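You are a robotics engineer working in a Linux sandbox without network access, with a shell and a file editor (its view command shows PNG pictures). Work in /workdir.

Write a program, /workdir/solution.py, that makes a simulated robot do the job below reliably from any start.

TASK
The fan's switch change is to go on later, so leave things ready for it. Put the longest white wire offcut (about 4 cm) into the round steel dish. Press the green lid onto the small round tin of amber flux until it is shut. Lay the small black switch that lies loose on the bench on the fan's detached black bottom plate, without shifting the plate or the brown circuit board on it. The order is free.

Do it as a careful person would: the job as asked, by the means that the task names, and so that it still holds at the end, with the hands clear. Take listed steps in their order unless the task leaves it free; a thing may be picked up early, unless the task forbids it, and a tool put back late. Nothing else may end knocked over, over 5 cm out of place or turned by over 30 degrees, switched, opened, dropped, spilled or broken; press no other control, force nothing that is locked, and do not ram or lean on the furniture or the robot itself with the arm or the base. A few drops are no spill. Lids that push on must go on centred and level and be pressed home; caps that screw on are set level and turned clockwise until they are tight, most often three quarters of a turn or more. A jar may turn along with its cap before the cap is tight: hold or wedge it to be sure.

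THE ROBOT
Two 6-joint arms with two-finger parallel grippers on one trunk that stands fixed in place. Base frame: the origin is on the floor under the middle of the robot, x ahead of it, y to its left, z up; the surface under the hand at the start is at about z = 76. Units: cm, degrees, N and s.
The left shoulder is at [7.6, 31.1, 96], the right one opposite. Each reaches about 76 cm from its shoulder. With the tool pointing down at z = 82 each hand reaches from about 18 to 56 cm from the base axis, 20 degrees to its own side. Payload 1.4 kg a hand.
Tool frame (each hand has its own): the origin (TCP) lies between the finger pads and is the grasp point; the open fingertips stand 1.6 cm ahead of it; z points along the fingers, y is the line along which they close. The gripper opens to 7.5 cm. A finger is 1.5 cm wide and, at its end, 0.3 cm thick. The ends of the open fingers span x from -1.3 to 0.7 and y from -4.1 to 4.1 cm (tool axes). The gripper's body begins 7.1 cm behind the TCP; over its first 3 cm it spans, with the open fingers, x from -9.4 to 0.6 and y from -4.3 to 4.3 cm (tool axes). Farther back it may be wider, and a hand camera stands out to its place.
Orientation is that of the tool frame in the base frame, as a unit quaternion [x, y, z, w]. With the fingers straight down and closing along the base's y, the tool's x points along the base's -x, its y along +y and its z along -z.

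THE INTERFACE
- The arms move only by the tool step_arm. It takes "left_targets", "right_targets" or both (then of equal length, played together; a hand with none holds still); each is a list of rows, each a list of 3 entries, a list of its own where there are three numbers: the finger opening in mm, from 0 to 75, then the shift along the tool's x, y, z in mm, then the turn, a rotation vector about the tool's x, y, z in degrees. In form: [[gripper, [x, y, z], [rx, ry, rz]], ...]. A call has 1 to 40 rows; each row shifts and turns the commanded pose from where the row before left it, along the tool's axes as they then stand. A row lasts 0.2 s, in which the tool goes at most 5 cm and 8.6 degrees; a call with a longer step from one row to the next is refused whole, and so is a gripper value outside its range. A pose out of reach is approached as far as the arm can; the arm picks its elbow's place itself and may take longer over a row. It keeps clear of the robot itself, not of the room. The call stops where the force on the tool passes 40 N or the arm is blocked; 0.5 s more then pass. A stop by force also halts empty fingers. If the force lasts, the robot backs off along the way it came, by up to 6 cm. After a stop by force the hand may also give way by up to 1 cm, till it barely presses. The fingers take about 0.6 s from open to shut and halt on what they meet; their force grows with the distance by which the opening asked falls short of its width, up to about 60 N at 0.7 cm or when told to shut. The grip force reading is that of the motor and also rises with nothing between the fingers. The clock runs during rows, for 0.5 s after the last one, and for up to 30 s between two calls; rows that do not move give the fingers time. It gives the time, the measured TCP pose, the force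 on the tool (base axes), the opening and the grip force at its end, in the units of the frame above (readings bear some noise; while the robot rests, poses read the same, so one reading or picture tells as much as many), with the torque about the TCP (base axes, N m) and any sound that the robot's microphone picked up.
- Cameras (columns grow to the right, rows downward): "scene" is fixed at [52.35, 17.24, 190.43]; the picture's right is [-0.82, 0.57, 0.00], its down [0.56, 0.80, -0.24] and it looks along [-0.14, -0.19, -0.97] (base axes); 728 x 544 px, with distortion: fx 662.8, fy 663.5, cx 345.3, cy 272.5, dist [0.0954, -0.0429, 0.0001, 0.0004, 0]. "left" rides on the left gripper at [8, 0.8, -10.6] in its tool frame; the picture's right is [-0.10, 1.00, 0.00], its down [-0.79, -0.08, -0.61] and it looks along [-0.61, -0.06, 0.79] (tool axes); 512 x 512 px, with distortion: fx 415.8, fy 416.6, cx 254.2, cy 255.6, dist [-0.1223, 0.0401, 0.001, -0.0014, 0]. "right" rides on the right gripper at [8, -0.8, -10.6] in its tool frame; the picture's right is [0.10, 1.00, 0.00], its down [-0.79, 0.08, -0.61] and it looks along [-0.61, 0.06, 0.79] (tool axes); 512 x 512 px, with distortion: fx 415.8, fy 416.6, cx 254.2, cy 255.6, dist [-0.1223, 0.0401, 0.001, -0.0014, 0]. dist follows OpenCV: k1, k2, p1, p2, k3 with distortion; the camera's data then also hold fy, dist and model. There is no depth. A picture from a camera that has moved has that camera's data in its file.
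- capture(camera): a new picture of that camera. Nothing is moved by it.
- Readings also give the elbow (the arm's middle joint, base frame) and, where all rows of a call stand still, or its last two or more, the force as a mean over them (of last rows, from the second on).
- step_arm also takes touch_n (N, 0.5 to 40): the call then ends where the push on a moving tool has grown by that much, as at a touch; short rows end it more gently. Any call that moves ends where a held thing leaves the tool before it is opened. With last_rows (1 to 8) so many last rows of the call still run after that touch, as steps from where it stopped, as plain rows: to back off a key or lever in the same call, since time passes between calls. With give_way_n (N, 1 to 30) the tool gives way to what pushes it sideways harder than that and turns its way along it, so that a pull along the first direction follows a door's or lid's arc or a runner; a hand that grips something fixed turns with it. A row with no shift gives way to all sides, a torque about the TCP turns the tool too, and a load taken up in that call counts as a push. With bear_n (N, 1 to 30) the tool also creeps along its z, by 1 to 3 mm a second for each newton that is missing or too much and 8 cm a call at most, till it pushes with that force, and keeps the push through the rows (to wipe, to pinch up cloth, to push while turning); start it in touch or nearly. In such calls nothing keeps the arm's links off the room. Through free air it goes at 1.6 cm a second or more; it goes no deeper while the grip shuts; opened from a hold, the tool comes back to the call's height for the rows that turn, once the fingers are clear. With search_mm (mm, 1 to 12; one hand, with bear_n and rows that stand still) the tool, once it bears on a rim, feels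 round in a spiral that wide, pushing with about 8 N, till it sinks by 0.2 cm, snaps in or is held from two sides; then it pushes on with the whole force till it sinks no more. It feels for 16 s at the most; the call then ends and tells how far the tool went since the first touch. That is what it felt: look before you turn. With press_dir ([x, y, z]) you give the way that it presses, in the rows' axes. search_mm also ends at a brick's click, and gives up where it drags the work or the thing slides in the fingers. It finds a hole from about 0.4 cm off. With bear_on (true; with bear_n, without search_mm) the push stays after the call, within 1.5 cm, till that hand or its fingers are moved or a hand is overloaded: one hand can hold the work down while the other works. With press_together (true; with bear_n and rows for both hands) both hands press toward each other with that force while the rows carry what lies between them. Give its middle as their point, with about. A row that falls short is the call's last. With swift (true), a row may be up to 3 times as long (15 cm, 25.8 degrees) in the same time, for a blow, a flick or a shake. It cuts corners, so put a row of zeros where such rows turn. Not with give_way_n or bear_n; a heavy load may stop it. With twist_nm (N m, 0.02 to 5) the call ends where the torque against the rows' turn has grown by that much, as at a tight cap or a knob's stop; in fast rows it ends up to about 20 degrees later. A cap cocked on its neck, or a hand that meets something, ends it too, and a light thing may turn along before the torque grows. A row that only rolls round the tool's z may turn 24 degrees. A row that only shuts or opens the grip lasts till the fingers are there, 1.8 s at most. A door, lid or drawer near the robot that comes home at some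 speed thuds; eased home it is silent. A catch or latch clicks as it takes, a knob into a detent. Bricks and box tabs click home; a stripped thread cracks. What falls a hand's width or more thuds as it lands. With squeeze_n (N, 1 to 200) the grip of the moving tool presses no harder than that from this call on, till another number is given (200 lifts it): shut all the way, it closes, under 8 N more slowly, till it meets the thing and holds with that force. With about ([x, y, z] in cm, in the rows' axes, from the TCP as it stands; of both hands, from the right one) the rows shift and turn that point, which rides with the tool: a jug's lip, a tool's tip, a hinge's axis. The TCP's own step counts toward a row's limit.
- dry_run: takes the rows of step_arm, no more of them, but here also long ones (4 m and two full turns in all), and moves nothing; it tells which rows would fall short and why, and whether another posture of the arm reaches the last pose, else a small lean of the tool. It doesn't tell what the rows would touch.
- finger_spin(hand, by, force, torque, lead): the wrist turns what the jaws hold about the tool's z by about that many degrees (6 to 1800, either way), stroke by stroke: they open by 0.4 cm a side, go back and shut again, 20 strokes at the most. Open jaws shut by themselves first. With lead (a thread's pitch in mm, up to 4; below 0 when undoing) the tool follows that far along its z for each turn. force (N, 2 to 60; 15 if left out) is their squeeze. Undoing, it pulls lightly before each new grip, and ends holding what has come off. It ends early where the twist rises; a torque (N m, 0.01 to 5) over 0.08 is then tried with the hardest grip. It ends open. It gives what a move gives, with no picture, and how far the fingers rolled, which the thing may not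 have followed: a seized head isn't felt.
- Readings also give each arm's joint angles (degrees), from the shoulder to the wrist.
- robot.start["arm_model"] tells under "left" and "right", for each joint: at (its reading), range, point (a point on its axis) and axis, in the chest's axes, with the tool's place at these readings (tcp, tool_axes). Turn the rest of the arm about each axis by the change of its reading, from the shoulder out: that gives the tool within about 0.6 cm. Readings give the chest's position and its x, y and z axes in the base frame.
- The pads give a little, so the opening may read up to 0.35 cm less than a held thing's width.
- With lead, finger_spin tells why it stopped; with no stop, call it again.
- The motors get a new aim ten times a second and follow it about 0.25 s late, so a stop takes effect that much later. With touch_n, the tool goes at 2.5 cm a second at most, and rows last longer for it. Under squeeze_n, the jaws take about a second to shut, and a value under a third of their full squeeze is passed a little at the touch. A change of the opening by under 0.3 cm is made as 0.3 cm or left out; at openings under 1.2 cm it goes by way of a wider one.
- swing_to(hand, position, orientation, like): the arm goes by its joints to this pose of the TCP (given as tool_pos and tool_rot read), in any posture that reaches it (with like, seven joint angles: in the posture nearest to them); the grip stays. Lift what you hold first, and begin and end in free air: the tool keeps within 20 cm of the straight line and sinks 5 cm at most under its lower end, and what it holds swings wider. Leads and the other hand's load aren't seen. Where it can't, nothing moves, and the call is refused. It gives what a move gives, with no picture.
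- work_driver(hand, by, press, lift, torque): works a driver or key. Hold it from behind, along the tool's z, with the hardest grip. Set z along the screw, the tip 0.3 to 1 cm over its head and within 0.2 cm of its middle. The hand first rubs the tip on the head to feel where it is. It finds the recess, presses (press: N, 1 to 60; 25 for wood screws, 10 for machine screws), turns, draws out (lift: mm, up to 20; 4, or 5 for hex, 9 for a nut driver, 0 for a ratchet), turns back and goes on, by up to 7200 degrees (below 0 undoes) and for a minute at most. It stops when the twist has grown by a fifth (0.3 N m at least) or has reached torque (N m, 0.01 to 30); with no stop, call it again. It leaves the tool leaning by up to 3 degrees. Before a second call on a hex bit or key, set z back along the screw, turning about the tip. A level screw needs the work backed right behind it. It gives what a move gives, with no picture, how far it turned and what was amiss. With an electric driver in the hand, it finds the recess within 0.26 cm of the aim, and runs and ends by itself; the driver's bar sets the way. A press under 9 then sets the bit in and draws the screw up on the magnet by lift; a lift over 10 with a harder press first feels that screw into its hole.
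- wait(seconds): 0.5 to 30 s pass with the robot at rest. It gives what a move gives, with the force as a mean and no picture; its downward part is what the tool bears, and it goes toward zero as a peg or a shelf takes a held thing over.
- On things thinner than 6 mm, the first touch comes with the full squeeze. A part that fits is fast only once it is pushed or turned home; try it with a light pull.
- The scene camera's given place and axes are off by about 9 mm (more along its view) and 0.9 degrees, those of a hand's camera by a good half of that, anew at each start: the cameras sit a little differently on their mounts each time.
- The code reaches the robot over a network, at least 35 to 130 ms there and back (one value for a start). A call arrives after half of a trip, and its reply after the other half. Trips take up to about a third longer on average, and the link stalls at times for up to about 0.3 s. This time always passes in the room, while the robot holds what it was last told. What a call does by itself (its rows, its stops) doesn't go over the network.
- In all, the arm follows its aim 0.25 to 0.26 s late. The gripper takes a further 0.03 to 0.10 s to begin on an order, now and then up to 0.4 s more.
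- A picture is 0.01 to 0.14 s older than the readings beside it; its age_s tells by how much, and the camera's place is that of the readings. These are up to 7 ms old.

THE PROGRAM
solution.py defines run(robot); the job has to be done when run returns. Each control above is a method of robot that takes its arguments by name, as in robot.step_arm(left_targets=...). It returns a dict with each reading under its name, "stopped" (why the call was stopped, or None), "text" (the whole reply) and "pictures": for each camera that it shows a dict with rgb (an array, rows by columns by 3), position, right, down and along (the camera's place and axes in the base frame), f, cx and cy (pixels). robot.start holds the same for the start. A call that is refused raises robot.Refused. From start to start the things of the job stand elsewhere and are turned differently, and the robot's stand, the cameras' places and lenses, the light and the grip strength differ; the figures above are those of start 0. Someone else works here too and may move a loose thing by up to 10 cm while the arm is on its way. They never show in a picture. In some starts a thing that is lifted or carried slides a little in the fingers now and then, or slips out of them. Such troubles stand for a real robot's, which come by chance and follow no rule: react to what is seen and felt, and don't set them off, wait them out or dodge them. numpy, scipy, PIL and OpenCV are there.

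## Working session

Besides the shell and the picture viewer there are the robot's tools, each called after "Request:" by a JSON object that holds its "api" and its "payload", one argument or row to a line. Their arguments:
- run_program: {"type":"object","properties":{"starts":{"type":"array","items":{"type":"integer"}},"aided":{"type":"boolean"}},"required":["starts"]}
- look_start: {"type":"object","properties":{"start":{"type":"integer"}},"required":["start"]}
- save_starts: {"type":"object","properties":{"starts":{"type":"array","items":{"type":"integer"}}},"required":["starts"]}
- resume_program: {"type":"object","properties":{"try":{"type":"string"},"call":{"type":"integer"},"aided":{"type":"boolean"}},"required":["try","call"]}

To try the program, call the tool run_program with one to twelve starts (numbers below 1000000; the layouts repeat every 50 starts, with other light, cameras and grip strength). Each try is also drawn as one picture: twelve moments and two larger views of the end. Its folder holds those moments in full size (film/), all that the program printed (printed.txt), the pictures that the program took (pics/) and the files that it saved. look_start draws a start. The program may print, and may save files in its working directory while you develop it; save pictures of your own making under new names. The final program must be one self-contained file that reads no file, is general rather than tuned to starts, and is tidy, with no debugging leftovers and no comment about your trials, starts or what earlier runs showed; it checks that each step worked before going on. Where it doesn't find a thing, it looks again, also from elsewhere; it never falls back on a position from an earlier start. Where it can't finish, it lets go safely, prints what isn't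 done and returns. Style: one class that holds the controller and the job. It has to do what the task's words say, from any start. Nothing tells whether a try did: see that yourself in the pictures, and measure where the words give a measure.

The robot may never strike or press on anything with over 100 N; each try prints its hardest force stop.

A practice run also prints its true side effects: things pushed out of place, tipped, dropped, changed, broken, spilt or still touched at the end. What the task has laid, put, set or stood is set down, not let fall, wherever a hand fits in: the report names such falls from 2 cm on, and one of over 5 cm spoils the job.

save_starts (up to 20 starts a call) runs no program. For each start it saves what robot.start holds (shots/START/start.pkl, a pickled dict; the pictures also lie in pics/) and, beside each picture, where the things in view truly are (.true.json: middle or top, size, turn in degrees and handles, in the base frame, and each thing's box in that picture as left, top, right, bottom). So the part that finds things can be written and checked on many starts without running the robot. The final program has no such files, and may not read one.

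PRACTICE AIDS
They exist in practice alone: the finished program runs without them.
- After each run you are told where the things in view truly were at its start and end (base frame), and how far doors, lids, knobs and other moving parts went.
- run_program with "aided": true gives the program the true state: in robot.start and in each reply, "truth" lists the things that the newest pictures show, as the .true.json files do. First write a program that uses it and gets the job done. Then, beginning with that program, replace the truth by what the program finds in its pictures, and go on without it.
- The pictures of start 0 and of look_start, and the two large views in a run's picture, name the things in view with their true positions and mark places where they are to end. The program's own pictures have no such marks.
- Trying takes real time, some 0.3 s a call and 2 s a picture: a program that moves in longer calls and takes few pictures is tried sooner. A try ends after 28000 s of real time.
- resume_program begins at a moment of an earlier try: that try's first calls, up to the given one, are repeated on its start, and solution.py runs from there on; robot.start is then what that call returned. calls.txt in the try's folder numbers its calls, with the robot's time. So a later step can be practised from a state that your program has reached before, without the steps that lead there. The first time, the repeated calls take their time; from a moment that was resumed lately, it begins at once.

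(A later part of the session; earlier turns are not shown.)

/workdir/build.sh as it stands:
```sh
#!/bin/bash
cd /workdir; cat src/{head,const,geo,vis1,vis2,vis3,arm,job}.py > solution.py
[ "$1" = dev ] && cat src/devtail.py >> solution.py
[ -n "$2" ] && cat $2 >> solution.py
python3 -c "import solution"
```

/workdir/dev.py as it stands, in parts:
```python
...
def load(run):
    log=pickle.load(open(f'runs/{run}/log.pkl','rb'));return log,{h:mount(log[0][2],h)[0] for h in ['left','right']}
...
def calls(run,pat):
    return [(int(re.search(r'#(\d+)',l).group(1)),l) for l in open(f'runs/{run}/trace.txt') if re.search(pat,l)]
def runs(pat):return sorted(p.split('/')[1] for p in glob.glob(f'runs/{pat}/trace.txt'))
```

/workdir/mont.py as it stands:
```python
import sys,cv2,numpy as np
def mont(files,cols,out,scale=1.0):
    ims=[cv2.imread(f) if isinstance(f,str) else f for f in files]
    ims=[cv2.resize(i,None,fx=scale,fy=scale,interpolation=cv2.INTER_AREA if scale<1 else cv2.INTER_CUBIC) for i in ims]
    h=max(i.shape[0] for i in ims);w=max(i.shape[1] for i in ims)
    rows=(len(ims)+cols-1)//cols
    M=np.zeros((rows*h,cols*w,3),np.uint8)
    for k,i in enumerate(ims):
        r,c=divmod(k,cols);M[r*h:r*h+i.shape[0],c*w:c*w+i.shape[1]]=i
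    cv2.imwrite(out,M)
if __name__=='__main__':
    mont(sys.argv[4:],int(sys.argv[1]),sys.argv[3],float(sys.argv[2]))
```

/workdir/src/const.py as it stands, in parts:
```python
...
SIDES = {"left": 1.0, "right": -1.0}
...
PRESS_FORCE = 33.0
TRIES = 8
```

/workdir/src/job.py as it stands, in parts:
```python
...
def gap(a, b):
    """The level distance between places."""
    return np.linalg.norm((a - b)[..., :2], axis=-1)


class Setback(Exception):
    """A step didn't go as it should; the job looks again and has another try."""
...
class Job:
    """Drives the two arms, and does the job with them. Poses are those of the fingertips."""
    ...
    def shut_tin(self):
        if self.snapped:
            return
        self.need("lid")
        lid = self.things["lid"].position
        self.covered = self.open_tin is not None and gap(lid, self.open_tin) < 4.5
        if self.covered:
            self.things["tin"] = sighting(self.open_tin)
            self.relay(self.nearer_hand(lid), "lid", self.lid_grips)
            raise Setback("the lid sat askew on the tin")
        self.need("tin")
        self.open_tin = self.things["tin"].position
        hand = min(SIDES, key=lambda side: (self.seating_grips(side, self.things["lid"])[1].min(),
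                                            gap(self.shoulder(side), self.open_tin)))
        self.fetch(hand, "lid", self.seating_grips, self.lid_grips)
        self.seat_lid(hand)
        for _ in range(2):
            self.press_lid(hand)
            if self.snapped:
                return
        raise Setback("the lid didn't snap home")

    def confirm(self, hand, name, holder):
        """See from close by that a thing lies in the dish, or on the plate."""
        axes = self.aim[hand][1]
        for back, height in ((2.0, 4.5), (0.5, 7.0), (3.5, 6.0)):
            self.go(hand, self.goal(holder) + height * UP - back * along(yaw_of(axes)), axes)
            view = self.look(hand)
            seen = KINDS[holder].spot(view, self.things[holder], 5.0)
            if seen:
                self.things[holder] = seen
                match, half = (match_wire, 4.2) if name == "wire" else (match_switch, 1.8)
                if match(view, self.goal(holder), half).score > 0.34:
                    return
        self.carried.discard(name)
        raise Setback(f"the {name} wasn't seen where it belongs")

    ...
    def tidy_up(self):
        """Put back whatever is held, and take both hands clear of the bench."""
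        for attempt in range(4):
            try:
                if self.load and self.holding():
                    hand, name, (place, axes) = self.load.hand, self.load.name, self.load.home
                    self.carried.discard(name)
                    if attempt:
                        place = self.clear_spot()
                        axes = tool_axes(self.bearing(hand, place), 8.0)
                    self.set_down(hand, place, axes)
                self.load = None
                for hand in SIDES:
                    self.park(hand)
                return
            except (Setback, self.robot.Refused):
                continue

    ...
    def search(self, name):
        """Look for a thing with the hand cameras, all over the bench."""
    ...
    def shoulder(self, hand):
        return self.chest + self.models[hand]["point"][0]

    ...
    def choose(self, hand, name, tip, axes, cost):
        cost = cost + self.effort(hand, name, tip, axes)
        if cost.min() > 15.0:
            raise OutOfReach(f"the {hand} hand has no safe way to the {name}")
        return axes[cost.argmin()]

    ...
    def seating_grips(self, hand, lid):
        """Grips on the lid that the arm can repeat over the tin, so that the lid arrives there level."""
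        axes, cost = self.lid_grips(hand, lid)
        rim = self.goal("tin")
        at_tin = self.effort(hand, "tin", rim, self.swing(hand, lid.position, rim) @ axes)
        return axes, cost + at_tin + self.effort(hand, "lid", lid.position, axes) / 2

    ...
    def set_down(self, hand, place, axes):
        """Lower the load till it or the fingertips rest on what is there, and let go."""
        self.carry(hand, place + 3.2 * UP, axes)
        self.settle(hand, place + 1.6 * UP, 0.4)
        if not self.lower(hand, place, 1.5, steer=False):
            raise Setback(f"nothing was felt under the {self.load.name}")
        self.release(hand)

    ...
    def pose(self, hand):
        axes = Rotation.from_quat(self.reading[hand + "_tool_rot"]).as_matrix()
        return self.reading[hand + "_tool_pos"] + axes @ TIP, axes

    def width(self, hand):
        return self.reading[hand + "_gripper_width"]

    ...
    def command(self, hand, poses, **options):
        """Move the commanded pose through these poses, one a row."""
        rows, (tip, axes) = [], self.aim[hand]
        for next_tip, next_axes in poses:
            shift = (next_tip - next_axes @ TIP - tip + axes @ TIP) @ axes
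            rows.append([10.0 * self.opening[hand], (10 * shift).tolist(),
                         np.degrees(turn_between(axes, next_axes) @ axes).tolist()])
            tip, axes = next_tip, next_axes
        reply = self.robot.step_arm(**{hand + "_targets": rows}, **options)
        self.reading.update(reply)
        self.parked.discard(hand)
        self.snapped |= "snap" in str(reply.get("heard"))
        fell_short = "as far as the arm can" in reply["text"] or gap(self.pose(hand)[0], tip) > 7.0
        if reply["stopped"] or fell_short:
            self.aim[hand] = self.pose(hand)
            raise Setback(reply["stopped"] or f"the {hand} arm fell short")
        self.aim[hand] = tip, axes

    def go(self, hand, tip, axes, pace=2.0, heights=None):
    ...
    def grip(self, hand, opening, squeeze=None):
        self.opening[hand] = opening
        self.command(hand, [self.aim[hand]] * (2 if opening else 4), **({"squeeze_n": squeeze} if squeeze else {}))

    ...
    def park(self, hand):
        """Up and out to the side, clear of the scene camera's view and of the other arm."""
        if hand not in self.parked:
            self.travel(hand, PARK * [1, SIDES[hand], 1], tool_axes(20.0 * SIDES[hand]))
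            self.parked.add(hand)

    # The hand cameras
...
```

```bash
cd /workdir && python3 - <<'E'
p='src/job.py';s=open(p).read()
s=s.replace('''        hand = min(SIDES, key=lambda side: (self.seating_grips(side, self.things["lid"])[1].min(),
                                            gap(self.shoulder(side), self.open_tin)))
''','''        hand = min(SIDES, key=lambda side: gap(self.shoulder(side), self.open_tin) / 4
                   + min(self.seating_grips(side, self.things["lid"])[1].min(), MOST_EFFORT))
''')
s=s.replace("if cost.min() > 15.0:","if cost.min() > MOST_EFFORT:")
s=s.replace('''                    self.carried.discard(name)
                    if attempt:''','''                    if attempt:''')
s=s.replace('''                    self.set_down(hand, place, axes)
                self.load = None''','''                    self.set_down(hand, place, axes)
                    self.carried.discard(name)
                self.load = None''')
s=s.replace('''        rows, (tip, axes) = [], self.aim[hand]
''','''        rows, (tip, axes), before = [], self.aim[hand], self.pose(hand)
        lead, twist = tip - before[0], axes @ before[1].T
''')
s=s.replace('''        fell_short = "as far as the arm can" in reply["text"] or gap(self.pose(hand)[0], tip) > 7.0
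        if reply["stopped"] or fell_short:
            self.aim[hand] = self.pose(hand)
            raise Setback(reply["stopped"] or f"the {hand} arm fell short")
        self.aim[hand] = tip, axes
''','''        after = self.pose(hand)
        if reply["stopped"] or gap(after[0], tip) > 7.0:
            self.aim[hand] = after
            raise Setback(reply["stopped"] or f"the {hand} arm didn't follow")
        if "as far as the arm can" in reply["text"]:
            self.aim[hand] = after[0] + lead, twist @ after[1]
            raise Setback(f"the {hand} arm fell short")
        self.aim[hand] = tip, axes
''')
s=s.replace('''            self.parked.add(hand)
''','''            if np.linalg.norm(self.aim[hand][0] - self.pose(hand)[0]) > 1.5:
                self.aim[hand] = self.pose(hand)
            self.parked.add(hand)
''')
open(p,'w').write(s)
p='src/const.py';s=open(p).read()
s=s.replace("TRIES = 8","MOST_EFFORT = 15.0\nTRIES = 8")
open(p,'w').write(s)
E
cat > t33.py <<'E'
from dev import *
for run in runs('009*')+runs('01[034]*'):
    log=pickle.load(open(f'runs/{run}/log.pkl','rb'));P={};o=[];W={'left':7.5,'right':7.5};held=0
    for i,(n,k,r) in enumerate(log):
        if n=='step_arm':
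            rows=[v for kk,v in k.items() if 'targets' in kk][0]
            if rows[-1][0]==0: held=i
        for t in r.get('truth') or []:
            c=np.array(t['centre']);nm=t['name']
            if nm in('white wire offcut','flux tin lid','flux tin','new power switch','screw dish','fan bottom plate'):
                if nm in P and gap(c,P[nm][0])>2 and abs(c[2]-P[nm][0][2])<.4 and c[2]<77.0 and held<P[nm][1]: o.append('%s #%d %s->%s'%(nm[-8:],i,P[nm][0][:2]-[dx,0],c[:2]-[dx,0]))
                P[nm]=c,i
        if i==0: dx=P['screw dish'][0][0]-55
    print(run,*o)
E
python3 t33.py
```

```text
009_start0 e offcut #9 [39.1 17.7]->[41.9 22.9] e offcut #11 [41.9 23. ]->[43.3 25.7]
009_start1
009_start3  tin lid #105 [26.4 -7.2]->[ 27.5 -13. ]  tin lid #107 [ 27.5 -13. ]->[ 28.2 -16.9]
009_start4 r switch #112 [30.3 -4.4]->[23.6 -3.7]
009_start5 e offcut #9 [44.7 21.5]->[41.7 22.4] e offcut #11 [40.6 22.8]->[36.5 24.1]
009_start6
009_start7
009_start8
010_start10
010_start11
010_start3
010_start4
010_start5 e offcut #9 [44.7 21.5]->[43.6 24.4] e offcut #11 [43.1 25.7]->[42.4 27.8]
010_start9 e offcut #9 [45.9 12.1]->[44.3 17.2]
013_start12 r switch #31 [ 40.1 -23.9]->[ 46.7 -25.9]
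013_start13 e offcut #9 [35.2  8.7]->[40.3  9.4] e offcut #11 [40.9  9.5]->[45.2 10.1]
013_start14
013_start16  tin lid #108 [ 23.7 -10.3]->[ 27.  -14.2]
013_start17 e offcut #9 [43.  16.4]->[41.3 13.8] e offcut #10 [41.3 13.8]->[39.9 11.7] e offcut #11 [39.9 11.7]->[38.2  9. ]
013_start18 e offcut #9 [44.  12.1]->[41.1 11.2] e offcut #11 [39.9 10.8]->[35.9  9.6]
013_start19 r switch #141 [ 35.2 -23.1]->[ 43.5 -25.2]
013_start5
014_start12 e offcut #9 [44.4  1.7]->[43.6  4.7] e offcut #10 [43.6  4.7]->[42.9  7.2]
014_start17 e offcut #9 [43.  16.4]->[37.9 15.7]
014_start19
014_start20 e offcut #11 [40.  18.3]->[33.9 13.9]
014_start21
014_start22 e offcut #9 [43.3 18.7]->[42.3 15.6] e offcut #10 [42.3 15.6]->[41.6 13.5] e offcut #11 [41.6 13.5]->[40.2  9.3]
014_start24 e offcut #9 [45.3  4.1]->[39.6  1.8] e offcut #11 [39.   1.5]->[36.1  0.3]
014_start25
```

View /workdir/runs/014_start24/film.png

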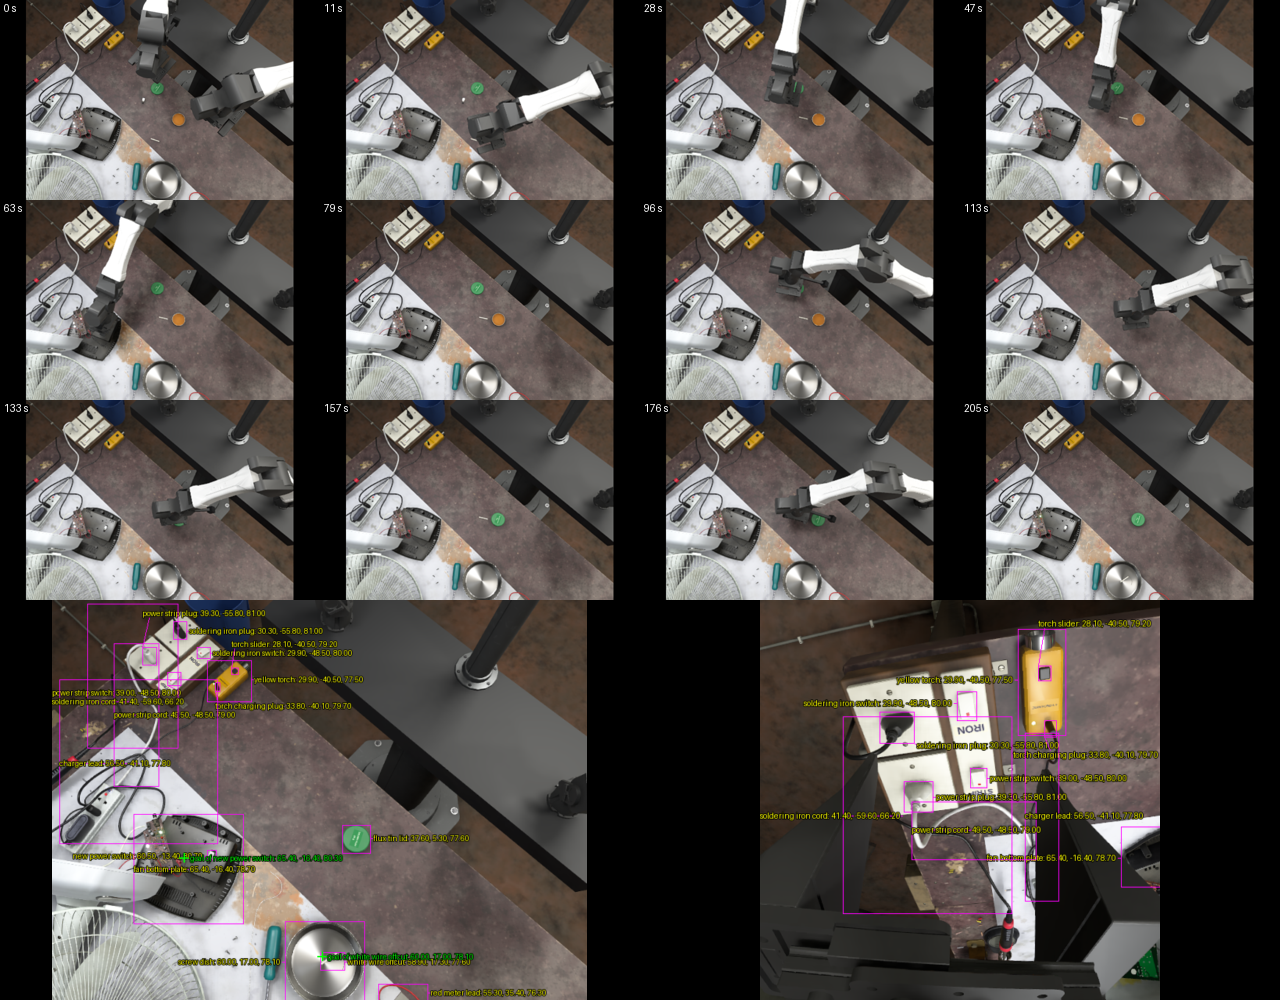

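```bash
cd /workdir && cat > t34.py <<'E'
from dev import *
num=lambda s:np.array([float(x) for x in s.split()])
for run in runs('009*')+runs('01[034]*'):
    o=[]
    for i,l in calls(run,'lid_over_rim.*->'):
        g=re.findall(r'\[([^\]]*)\]',l); o.append(num(g[1])[:3]-num(g[3]))
    t=[re.search(r' t(\d+) askew',l) for i,l in calls(run,'lid_over_rim.*->')]
    if o: print(run,o[0],'spread %.2f'%np.ptp(o,axis=0).max(),[x.group(1) for x in t if x])
E
python3 t34.py; grep -h '!!' runs/009*/trace.txt runs/01*/trace.txt | sed -E 's/^.*!!//' | cut -c1-90 | sort | uniq -c
```

```text
010_start10 [-32.09 -19.37 -77.77] spread 0.20 ['1', '0', '0', '1', '1', '1', '1', '1', '0', '0']
010_start11 [-39.82  -7.89 -77.73] spread 0.15 ['1', '1', '1']
010_start3 [-32.39 -20.7  -77.59] spread 0.18 ['1', '0', '0']
010_start4 [-37.5  -11.94 -77.72] spread 0.12 ['1', '0', '0']
010_start5 [-32.31 -24.11 -77.59] spread 0.31 ['1', '1', '1']
010_start9 [-29.75  -5.01 -78.15] spread 0.06 ['1', '1', '1']
013_start12 [-22.49 -14.3  -78.41] spread 0.25 ['2', '2', '2']
013_start13 [-36.34   4.95 -77.65] spread 0.12 ['1', '2', '1']
013_start14 [-32.51   1.53 -77.6 ] spread 0.13 ['2', '2', '1']
013_start16 [-34.99  -1.96 -77.65] spread 0.18 ['2', '2', '2']
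013_start17 [-29.07  -2.79 -78.58] spread 1.37 ['2', '2', '1', '2', '1', '1']
013_start18 [-25.44   1.71 -78.22] spread 0.27 ['2', '1', '1']
013_start19 [-28.62   0.29 -77.85] spread 0.09 ['2', '1', '1']
013_start5 [-32.39 -24.09 -77.5 ] spread 0.60 ['1', '0', '0', '1', '0', '0']
014_start12 [-0.16 -0.29 -0.13] spread 0.05 ['3', '2', '3']
014_start17 [-0.08 -0.07 -0.24] spread 0.02 ['2', '1', '1']
014_start19 [ 0.02  0.07 -0.44] spread 0.01 ['2', '1', '1']
014_start20 [-0.03  0.13 -0.34] spread 0.07 ['2', '1', '1']
014_start21 [-0.11 -0.03 -0.37] spread 0.05 ['1', '1', '1', '1', '2', '1']
014_start22 [-0.06  0.   -0.38] spread 0.02 ['1', '1', '0']
014_start24 [ 0.04 -0.1  -0.5 ] spread 0.02 ['1', '1', '1']
014_start25 [-0.03  0.05 -0.46] spread 0.01 ['2', '1', '1']
      2  ["left hand out of reach, approached as far as the arm can: row 2 (row 2: the arm would m
      1  ["left hand out of reach, approached as far as the arm can: row 8 (row 8: the arm would m
      3  ["right hand out of reach, approached as far as the arm can: row 1 (row 1: the arm would 
      2  ["right hand out of reach, approached as far as the arm can: row 15 (row 15: the arm woul
      1  ["right hand out of reach, approached as far as the arm can: row 2 (row 2: the arm can't 
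      1  ["right hand out of reach, approached as far as the arm can: row 4 (row 4: the arm would 
      1  ["right hand out of reach, approached as far as the arm can: row 5 (row 5: the arm can't 
      5  ['heard: click']
      1  ['heard: snap', 'stops so far: 1, the hardest at 48 N']
     29  ['heard: snap']
      2  ['right hand out of reach, approached as far as the arm can: row 14 (row 14: joint 4 at i
      1  ['right hand out of reach, approached as far as the arm can: row 22 (row 22: joint 4 at i
      1  ['right hand out of reach, approached as far as the arm can: row 3 (row 3: joint 4 at its
      1  ['stops so far: 1, the hardest at 48 N', 'stopped in row 1 (left hand): the force on the 
     98  ['stops so far: 1, the hardest at 48 N']
      1  ['the left tool went since the first touch: [-0.24, 0.11, -1.46]', 'stopped in row 3 (lef
```

```bash
cd /workdir && grep -l "click" runs/0*/trace.txt; cat > inj.py <<'E'

# dev only: lets each thing go once during its first carry, to exercise the recovery
SHARE = @F@
_carry, _dropped = Job.carry, set()
def _faulty(self, hand, tip, axes):
    name = self.load.name
    if name in _dropped or name not in self.carried: return _carry(self, hand, tip, axes)
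    _dropped.add(name); start = self.aim[hand][0]
    mid = tip if SHARE == 1 else np.r_[(start + SHARE * (tip - start))[:2], start[2]]
    _carry(self, hand, mid, axes if SHARE > .7 else self.aim[hand][1])
    self.grip(hand, min(7.5, self.width(hand) + 1.5)); self.grip(hand, 0.0)
    raise Setback('INJECTED drop of ' + name)
Job.carry = _faulty
E
sed 's/@F@/1/' inj.py > inj_.py; ./build.sh dev inj_.py
```

```text
runs/009_start4/trace.txt
runs/009_start5/trace.txt
```

Request:
{"api": "run_program", "payload": {
  "starts": [26,27,28,29],
  "aided": true
}}

```text
start 26: the program ran to its end; ended at 365 s after 248 calls; force stops 0; side effects: white wire offcut was let fall 3 cm into its place; new power switch was let fall 3 cm into its place; picture: runs/015_start26/film.png
truly, at the start (base frame, cm): white wire offcut middle [35.5, 10.3, 76.2], turned -160.0 degrees; screw dish middle [55.0, 22.0, 78.1], turned -90.0 degrees; flux tin lid middle [27.0, -18.4, 76.4], turned -121.0 degrees; flux tin middle [35.9, 4.0, 76.9], turned -120.0 degrees; new power switch middle [37.3, -16.3, 76.7], turned -76.0 degrees; fan bottom plate middle [60.4, -11.4, 78.7], turned -68.0 degrees; new power switch button middle [37.7, -17.9, 76.4], slid to -0.0 (shut 0.0, open 0.3); torch slider middle [23.1, -35.5, 79.2], slid to 0.0 (shut 0.0, open 0.7); yellow torch middle [24.9, -35.5, 77.5], turned -90.0 degrees; worn power switch button middle [58.1, -22.8, 80.7], slid to -0.0 (shut 0.0, open 0.3); worn power switch middle [58.9, -21.4, 80.5], turned -118.0 degrees; soldering iron switch middle [24.9, -43.5, 80.0], turned to -12.0 degrees (shut -12.0, open 12.0); red battery connector middle [61.1, -12.2, 80.7], turned -68.0 degrees; fan speed slider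 middle [60.5, -21.9, 81.2], slid to 0.0 (shut 0.0, open 0.5); red battery wire middle [62.3, -11.0, 81.5]; black battery wire middle [61.1, -8.9, 79.6]
truly, at the end (base frame, cm): white wire offcut middle [51.3, 22.3, 77.6], turned 172.0 degrees; screw dish middle [55.0, 22.0, 78.1], turned -90.0 degrees; flux tin lid middle [38.2, 1.8, 77.5], turned -98.0 degrees; flux tin middle [35.9, 4.0, 76.9], turned -120.0 degrees; new power switch middle [52.5, -9.6, 80.7], turned 19.0 degrees; fan bottom plate middle [60.4, -11.4, 78.7], turned -68.0 degrees; soldering iron plug middle [25.3, -50.8, 81.0], turned -90.0 degrees; soldering iron switch middle [24.9, -43.5, 80.0], turned to -12.0 degrees (shut -12.0, open 12.0); power strip plug middle [34.3, -50.8, 81.0], turned -90.0 degrees; new power switch button middle [54.0, -9.0, 80.4], slid to -0.0 (shut 0.0, open 0.3); power strip switch middle [34.0, -43.5, 80.0], turned to 12.0 degrees (shut -12.0, open 12.0); torch charging plug middle [28.8, -35.1, 79.7], turned -90.0 degrees; torch slider middle [23.1, -35.5, 79.2], slid to 0.0 (shut 0.0, open 0.7); yellow torch middle [24.9, -35.5, 77.5], turned -90.0 degrees; black battery wire middle [61.1, -8.9, 79.6]; teal cross screwdriver middle [64.3, 16.2, 77.4], turned 38.0 degrees
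truly, parts that move: new power switch button slides from 0 (shut) to 3 (open) mm: -0 at the start, -0 to -0 on the way, -0 at the end; torch slider slides from 0 (shut) to 7 (open) mm: 0 at the start, 0 to 0 on the way, 0 at the end; worn power switch button slides from 0 (shut) to 3 (open) mm: -0 at the start, -0 to -0 on the way, -0 at the end; soldering iron switch turns from -12 (shut) to 12 (open) degrees: -12 at the start, -12 to -12 on the way, -12 at the end; fan speed slider slides from 0 (shut) to 5 (open) mm: 0 at the start, 0 to 0 on the way, 0 at the end; power strip switch turns from -12 (shut) to 12 (open) degrees: 12 at the start, 12 to 12 on the way, 12 at the end; night lamp slider slides from 0 (shut) to 5 (open) mm: 0 at the start, 0 to 0 on the way, 0 at the end; voltmeter dial turns from 0 (shut) to 90 (open) degrees: 0 at the start, 0 to 0 on the way, 0 at the end
Not done: the switch is not on the bottom plate (the switch wasn't found); the flux tin is not shut (the left arm fell short)
["10:the wire isn't where it was", '42:INJECTED drop of switch', '71:INJECTED drop of lid', '99:INJECTED drop of wire', "110:the switch wasn't seen where it belongs", '119:the left arm fell short', '125:the left arm fell short', "131:the right arm didn't follow", '138:the left arm fell short', '151:the right hand has no safe way to the switch', "154:the switch isn't where it was", '163:the left arm fell short', '169:the left arm fell short', '175:the left arm fell short', '181:the right hand has no safe way to the switch', "184:the switch isn't where it was", '193:the left arm fell short', "201:the switch isn't where it was", '207:the left arm fell short', "232:the switch wasn't found", '244:the left arm fell short'] t 365.0 calls 249 real 289

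start 27: the program ran to its end; ended at 484 s after 346 calls; force stops 0; side effects: new switch was dropped, not set down; white wire offcut was let fall 3 cm into its place; new power switch was let fall 6 cm into its place; picture: runs/015_start27/film.png
truly, at the start (base frame, cm): white wire offcut middle [42.5, 23.5, 76.2], turned -121.0 degrees; screw dish middle [60.0, 27.0, 78.1], turned -90.0 degrees; flux tin lid middle [38.0, -0.6, 76.4], turned -100.0 degrees; flux tin middle [50.4, 15.2, 76.9], turned -99.0 degrees; new power switch middle [35.6, -8.7, 76.7], turned -133.0 degrees; fan bottom plate middle [65.4, -6.4, 78.7], turned -68.0 degrees; new power switch button middle [34.5, -9.8, 76.4], slid to -0.0 (shut 0.0, open 0.3); torch slider middle [28.1, -30.5, 79.2], slid to 0.0 (shut 0.0, open 0.7); yellow torch middle [29.9, -30.5, 77.5], turned -90.0 degrees; soldering iron switch middle [29.9, -38.5, 80.0], turned to -12.0 degrees (shut -12.0, open 12.0); power strip switch middle [39.0, -38.5, 80.0], turned to 12.0 degrees (shut -12.0, open 12.0); red meter lead middle [55.3, 45.4, 76.3]; worn power switch middle [63.9, -16.4, 80.5], turned -118.0 degrees; black battery wire middle [66.1, -3.9, 79.6]; red battery wire middle [67.3, -6.0, 81.5]; fan control board middle [66.9, -12.9, 80.7], turned -118.0 degrees
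truly, at the end (base frame, cm): white wire offcut middle [56.5, 26.9, 77.6], turned 179.0 degrees; screw dish middle [60.0, 27.0, 78.1], turned -90.0 degrees; flux tin lid middle [50.4, 15.2, 77.6], turned -84.0 degrees; flux tin middle [50.4, 15.2, 76.9], turned -99.0 degrees; new power switch middle [53.6, -9.9, 76.6], turned 158.0 degrees; fan bottom plate middle [65.4, -6.4, 78.7], turned -68.0 degrees; soldering iron plug middle [30.3, -45.8, 81.0], turned -90.0 degrees; soldering iron switch middle [29.9, -38.5, 80.0], turned to -12.0 degrees (shut -12.0, open 12.0); power strip plug middle [39.3, -45.8, 81.0], turned -90.0 degrees; power strip switch middle [39.0, -38.5, 80.0], turned to 12.0 degrees (shut -12.0, open 12.0); torch slider middle [28.1, -30.5, 79.2], slid to 0.0 (shut 0.0, open 0.7); torch charging plug middle [33.8, -30.1, 79.7], turned -90.0 degrees; yellow torch middle [29.9, -30.5, 77.5], turned -90.0 degrees; power strip cord middle [49.5, -38.5, 79.0]; soldering iron cord middle [41.4, -49.6, 66.2]; red meter lead middle [55.3, 45.4, 76.3]
truly, parts that move: new power switch button slides from 0 (shut) to 3 (open) mm: -0 at the start, -0 to -0 on the way, -0 at the end; torch slider slides from 0 (shut) to 7 (open) mm: 0 at the start, 0 to 0 on the way, 0 at the end; soldering iron switch turns from -12 (shut) to 12 (open) degrees: -12 at the start, -12 to -12 on the way, -12 at the end; power strip switch turns from -12 (shut) to 12 (open) degrees: 12 at the start, 12 to 12 on the way, 12 at the end; fan speed slider slides from 0 (shut) to 5 (open) mm: 0 at the start, 0 to 0 on the way, 0 at the end; night lamp slider slides from 0 (shut) to 5 (open) mm: 0 at the start, 0 to 0 on the way, 0 at the end; voltmeter dial turns from 0 (shut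) to 90 (open) degrees: 0 at the start, 0 to 0 on the way, 0 at the end; worn power switch button slides from 0 (shut) to 3 (open) mm: -0 at the start, -0 to -0 on the way, -0 at the end
Not done: the switch is not on the bottom plate (the switch isn't where it was)
['28:INJECTED drop of wire', "34:the switch isn't where it was", '62:stopped in row 11 (left hand): the held thing', '113:INJECTED drop of switch', 'relay', '151:the lid sat askew on the tin', "160:the switch wasn't seen where it belongs", "202:the tin isn't under the lid", "227:the switch isn't where it was", "313:the switch isn't where it was", "334:the switch wasn't found", "338:the switch isn't where it was", "344:the switch isn't where it was"] t 484.1 calls 347 real 398

start 28: the program ran to its end; ended at 712 s after 689 calls; force stops 0; side effects: offcut was dropped, not set down; white wire offcut was let fall 5 cm into its place; picture: runs/015_start28/film.png
truly, at the start (base frame, cm): white wire offcut middle [36.4, 12.8, 76.2], turned -11.0 degrees; screw dish middle [55.0, 22.0, 78.1], turned -90.0 degrees; flux tin lid middle [31.7, -11.3, 76.4], turned 4.0 degrees; flux tin middle [26.2, 17.3, 76.9], turned -70.0 degrees; new power switch middle [34.3, -1.2, 76.7], turned -124.0 degrees; fan bottom plate middle [60.4, -11.4, 78.7], turned -68.0 degrees; new power switch button middle [33.4, -2.5, 76.4], slid to -0.0 (shut 0.0, open 0.3); torch charging plug middle [28.8, -35.1, 79.7], turned -90.0 degrees; yellow torch middle [24.9, -35.5, 77.5], turned -90.0 degrees; worn power switch button middle [58.1, -22.8, 80.7], slid to -0.0 (shut 0.0, open 0.3); worn power switch middle [58.9, -21.4, 80.5], turned -118.0 degrees; red battery connector middle [61.1, -12.2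, 80.7], turned -68.0 degrees; fan speed slider middle [60.5, -21.9, 81.2], slid to 0.0 (shut 0.0, open 0.5); red battery wire middle [62.3, -11.0, 81.5]; black battery wire middle [61.1, -8.9, 79.6]; fan control board middle [61.9, -17.9, 80.7], turned -118.0 degrees
truly, at the end (base frame, cm): white wire offcut middle [52.7, 23.1, 77.6], turned -5.0 degrees; screw dish middle [55.0, 22.0, 78.1], turned -90.0 degrees; flux tin lid middle [26.1, 17.2, 78.2], turned 95.0 degrees; flux tin middle [26.2, 17.3, 76.9], turned -70.0 degrees; new power switch middle [55.6, -8.3, 80.6], turned 19.0 degrees; fan bottom plate middle [60.4, -11.4, 78.7], turned -68.0 degrees; soldering iron plug middle [25.3, -50.8, 81.0], turned -90.0 degrees; soldering iron switch middle [24.9, -43.5, 80.0], turned to -12.0 degrees (shut -12.0, open 12.0); power strip plug middle [34.3, -50.8, 81.0], turned -90.0 degrees; power strip switch middle [34.0, -43.5, 80.0], turned to 12.0 degrees (shut -12.0, open 12.0); torch charging plug middle [28.8, -35.1, 79.7], turned -90.0 degrees; torch slider middle [23.1, -35.5, 79.2], slid to 0.0 (shut 0.0, open 0.7); yellow torch middle [24.9, -35.5, 77.5], turned -90.0 degrees; power strip cord middle [44.5, -43.5, 79.0]; red meter lead middle [50.3, 40.4, 76.3]; soldering iron cord middle [36.4, -54.6, 66.2]
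truly, parts that move: new power switch button slides from 0 (shut) to 3 (open) mm: -0 at the start, -0 to -0 on the way, -0 at the end; worn power switch button slides from 0 (shut) to 3 (open) mm: -0 at the start, -0 to -0 on the way, -0 at the end; fan speed slider slides from 0 (shut) to 5 (open) mm: 0 at the start, 0 to 0 on the way, 0 at the end; soldering iron switch turns from -12 (shut) to 12 (open) degrees: -12 at the start, -12 to -12 on the way, -12 at the end; power strip switch turns from -12 (shut) to 12 (open) degrees: 12 at the start, 12 to 12 on the way, 12 at the end; torch slider slides from 0 (shut) to 7 (open) mm: 0 at the start, 0 to 0 on the way, 0 at the end; night lamp slider slides from 0 (shut) to 5 (open) mm: 0 at the start, 0 to 0 on the way, 0 at the end
Not done: the flux tin is not shut (the lid didn't snap home)
['29:INJECTED drop of wire', '60:INJECTED drop of switch', '90:INJECTED drop of lid', "108:the switch wasn't seen where it belongs", "211:the lid didn't snap home", '216:the right arm fell short', 'relay', '258:the lid sat askew on the tin', '261:the right arm fell short', "359:the lid didn't snap home", 'relay', '448:the lid sat askew on the tin', "550:the lid didn't snap home", 'relay', '591:the lid sat askew on the tin', "687:the lid didn't snap home"] t 711.5 calls 690 real 540

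start 29: the program ran to its end; ended at 567 s after 399 calls; force stops 0; side effects: white wire offcut was let fall 4 cm into its place; picture: runs/015_start29/film.png
truly, at the start (base frame, cm): white wire offcut middle [44.0, 20.4, 76.2], turned -110.0 degrees; screw dish middle [55.0, 27.0, 78.1], turned -90.0 degrees; flux tin lid middle [26.5, -2.4, 76.4], turned 91.0 degrees; flux tin middle [37.8, 20.4, 76.9], turned 82.0 degrees; new power switch middle [41.0, -14.0, 76.7], turned 122.0 degrees; fan bottom plate middle [60.4, -6.4, 78.7], turned -68.0 degrees; new power switch button middle [40.1, -12.7, 76.4], slid to -0.0 (shut 0.0, open 0.3); torch charging plug middle [28.8, -30.1, 79.7], turned -90.0 degrees; torch slider middle [23.1, -30.5, 79.2], slid to 0.0 (shut 0.0, open 0.7); yellow torch middle [24.9, -30.5, 77.5], turned -90.0 degrees; red meter lead middle [50.3, 45.4, 76.3]; soldering iron switch middle [24.9, -38.5, 80.0], turned to -12.0 degrees (shut -12.0, open 12.0); worn power switch button middle [58.1, -17.8, 80.7], slid to -0.0 (shut 0.0, open 0.3); worn power switch middle [58.9, -16.4, 80.5], turned -118.0 degrees; power strip switch middle [34.0, -38.5, 80.0], turned to 12.0 degrees (shut -12.0, open 12.0); red battery connector middle [61.1, -7.2, 80.7], turned -68.0 degrees
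truly, at the end (base frame, cm): white wire offcut middle [51.3, 26.8, 77.6], turned -8.0 degrees; screw dish middle [55.0, 27.0, 78.1], turned -90.0 degrees; flux tin lid middle [37.8, 20.4, 77.6], turned 128.0 degrees; flux tin middle [37.8, 20.4, 76.9], turned 82.0 degrees; new power switch middle [52.8, -5.5, 80.7], turned 33.0 degrees; fan bottom plate middle [60.4, -6.4, 78.7], turned -68.0 degrees; soldering iron plug middle [25.3, -45.8, 81.0], turned -90.0 degrees; power strip plug middle [34.3, -45.8, 81.0], turned -90.0 degrees; soldering iron switch middle [24.9, -38.5, 80.0], turned to -12.0 degrees (shut -12.0, open 12.0); power strip switch middle [34.0, -38.5, 80.0], turned to 12.0 degrees (shut -12.0, open 12.0); torch charging plug middle [28.8, -30.1, 79.7], turned -90.0 degrees; torch slider middle [23.1, -30.5, 79.2], slid to 0.0 (shut 0.0, open 0.7); yellow torch middle [24.9, -30.5, 77.5], turned -90.0 degrees; power strip cord middle [44.5, -38.5, 79.0]; red meter lead middle [50.3, 45.4, 76.3]; soldering iron cord middle [36.4, -49.6, 66.2]
truly, parts that move: new power switch button slides from 0 (shut) to 3 (open) mm: -0 at the start, -0 to -0 on the way, -0 at the end; torch slider slides from 0 (shut) to 7 (open) mm: 0 at the start, 0 to 0 on the way, 0 at the end; soldering iron switch turns from -12 (shut) to 12 (open) degrees: -12 at the start, -12 to -12 on the way, -12 at the end; worn power switch button slides from 0 (shut) to 3 (open) mm: -0 at the start, -0 to -0 on the way, -0 at the end; power strip switch turns from -12 (shut) to 12 (open) degrees: 12 at the start, 12 to 12 on the way, 12 at the end; night lamp slider slides from 0 (shut) to 5 (open) mm: 0 at the start, 0 to 0 on the way, 0 at the end; fan speed slider slides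 from 0 (shut) to 5 (open) mm: 0 at the start, 0 to 0 on the way, 0 at the end
Not done: the white wire offcut is not in the dish (the wire isn't where it was); the switch is not on the bottom plate (the switch wasn't found)
['31:INJECTED drop of wire', '80:INJECTED drop of switch', "90:the lid isn't where it was", "96:the wire isn't where it was", "107:the switch wasn't seen where it belongs", '137:INJECTED drop of lid', "143:the wire isn't where it was", "149:the switch isn't where it was", '158:the left arm fell short', '164:the left arm fell short', '169:the right hand has no safe way to the switch', '170:the left arm fell short', '176:the left arm fell short', '182:the left arm fell short', "206:the switch wasn't found", '213:the left arm fell short', '219:the left arm fell short', '224:the right hand has no safe way to the switch', '225:the left arm fell short', '231:the left arm fell short', '237:the left arm fell short', "246:the switch isn't where it was", "273:the left arm didn't follow", '274:the left arm fell short', "303:the wire isn't where it was", "324:the switch wasn't found"] t 567.4 calls 400 real 456
```

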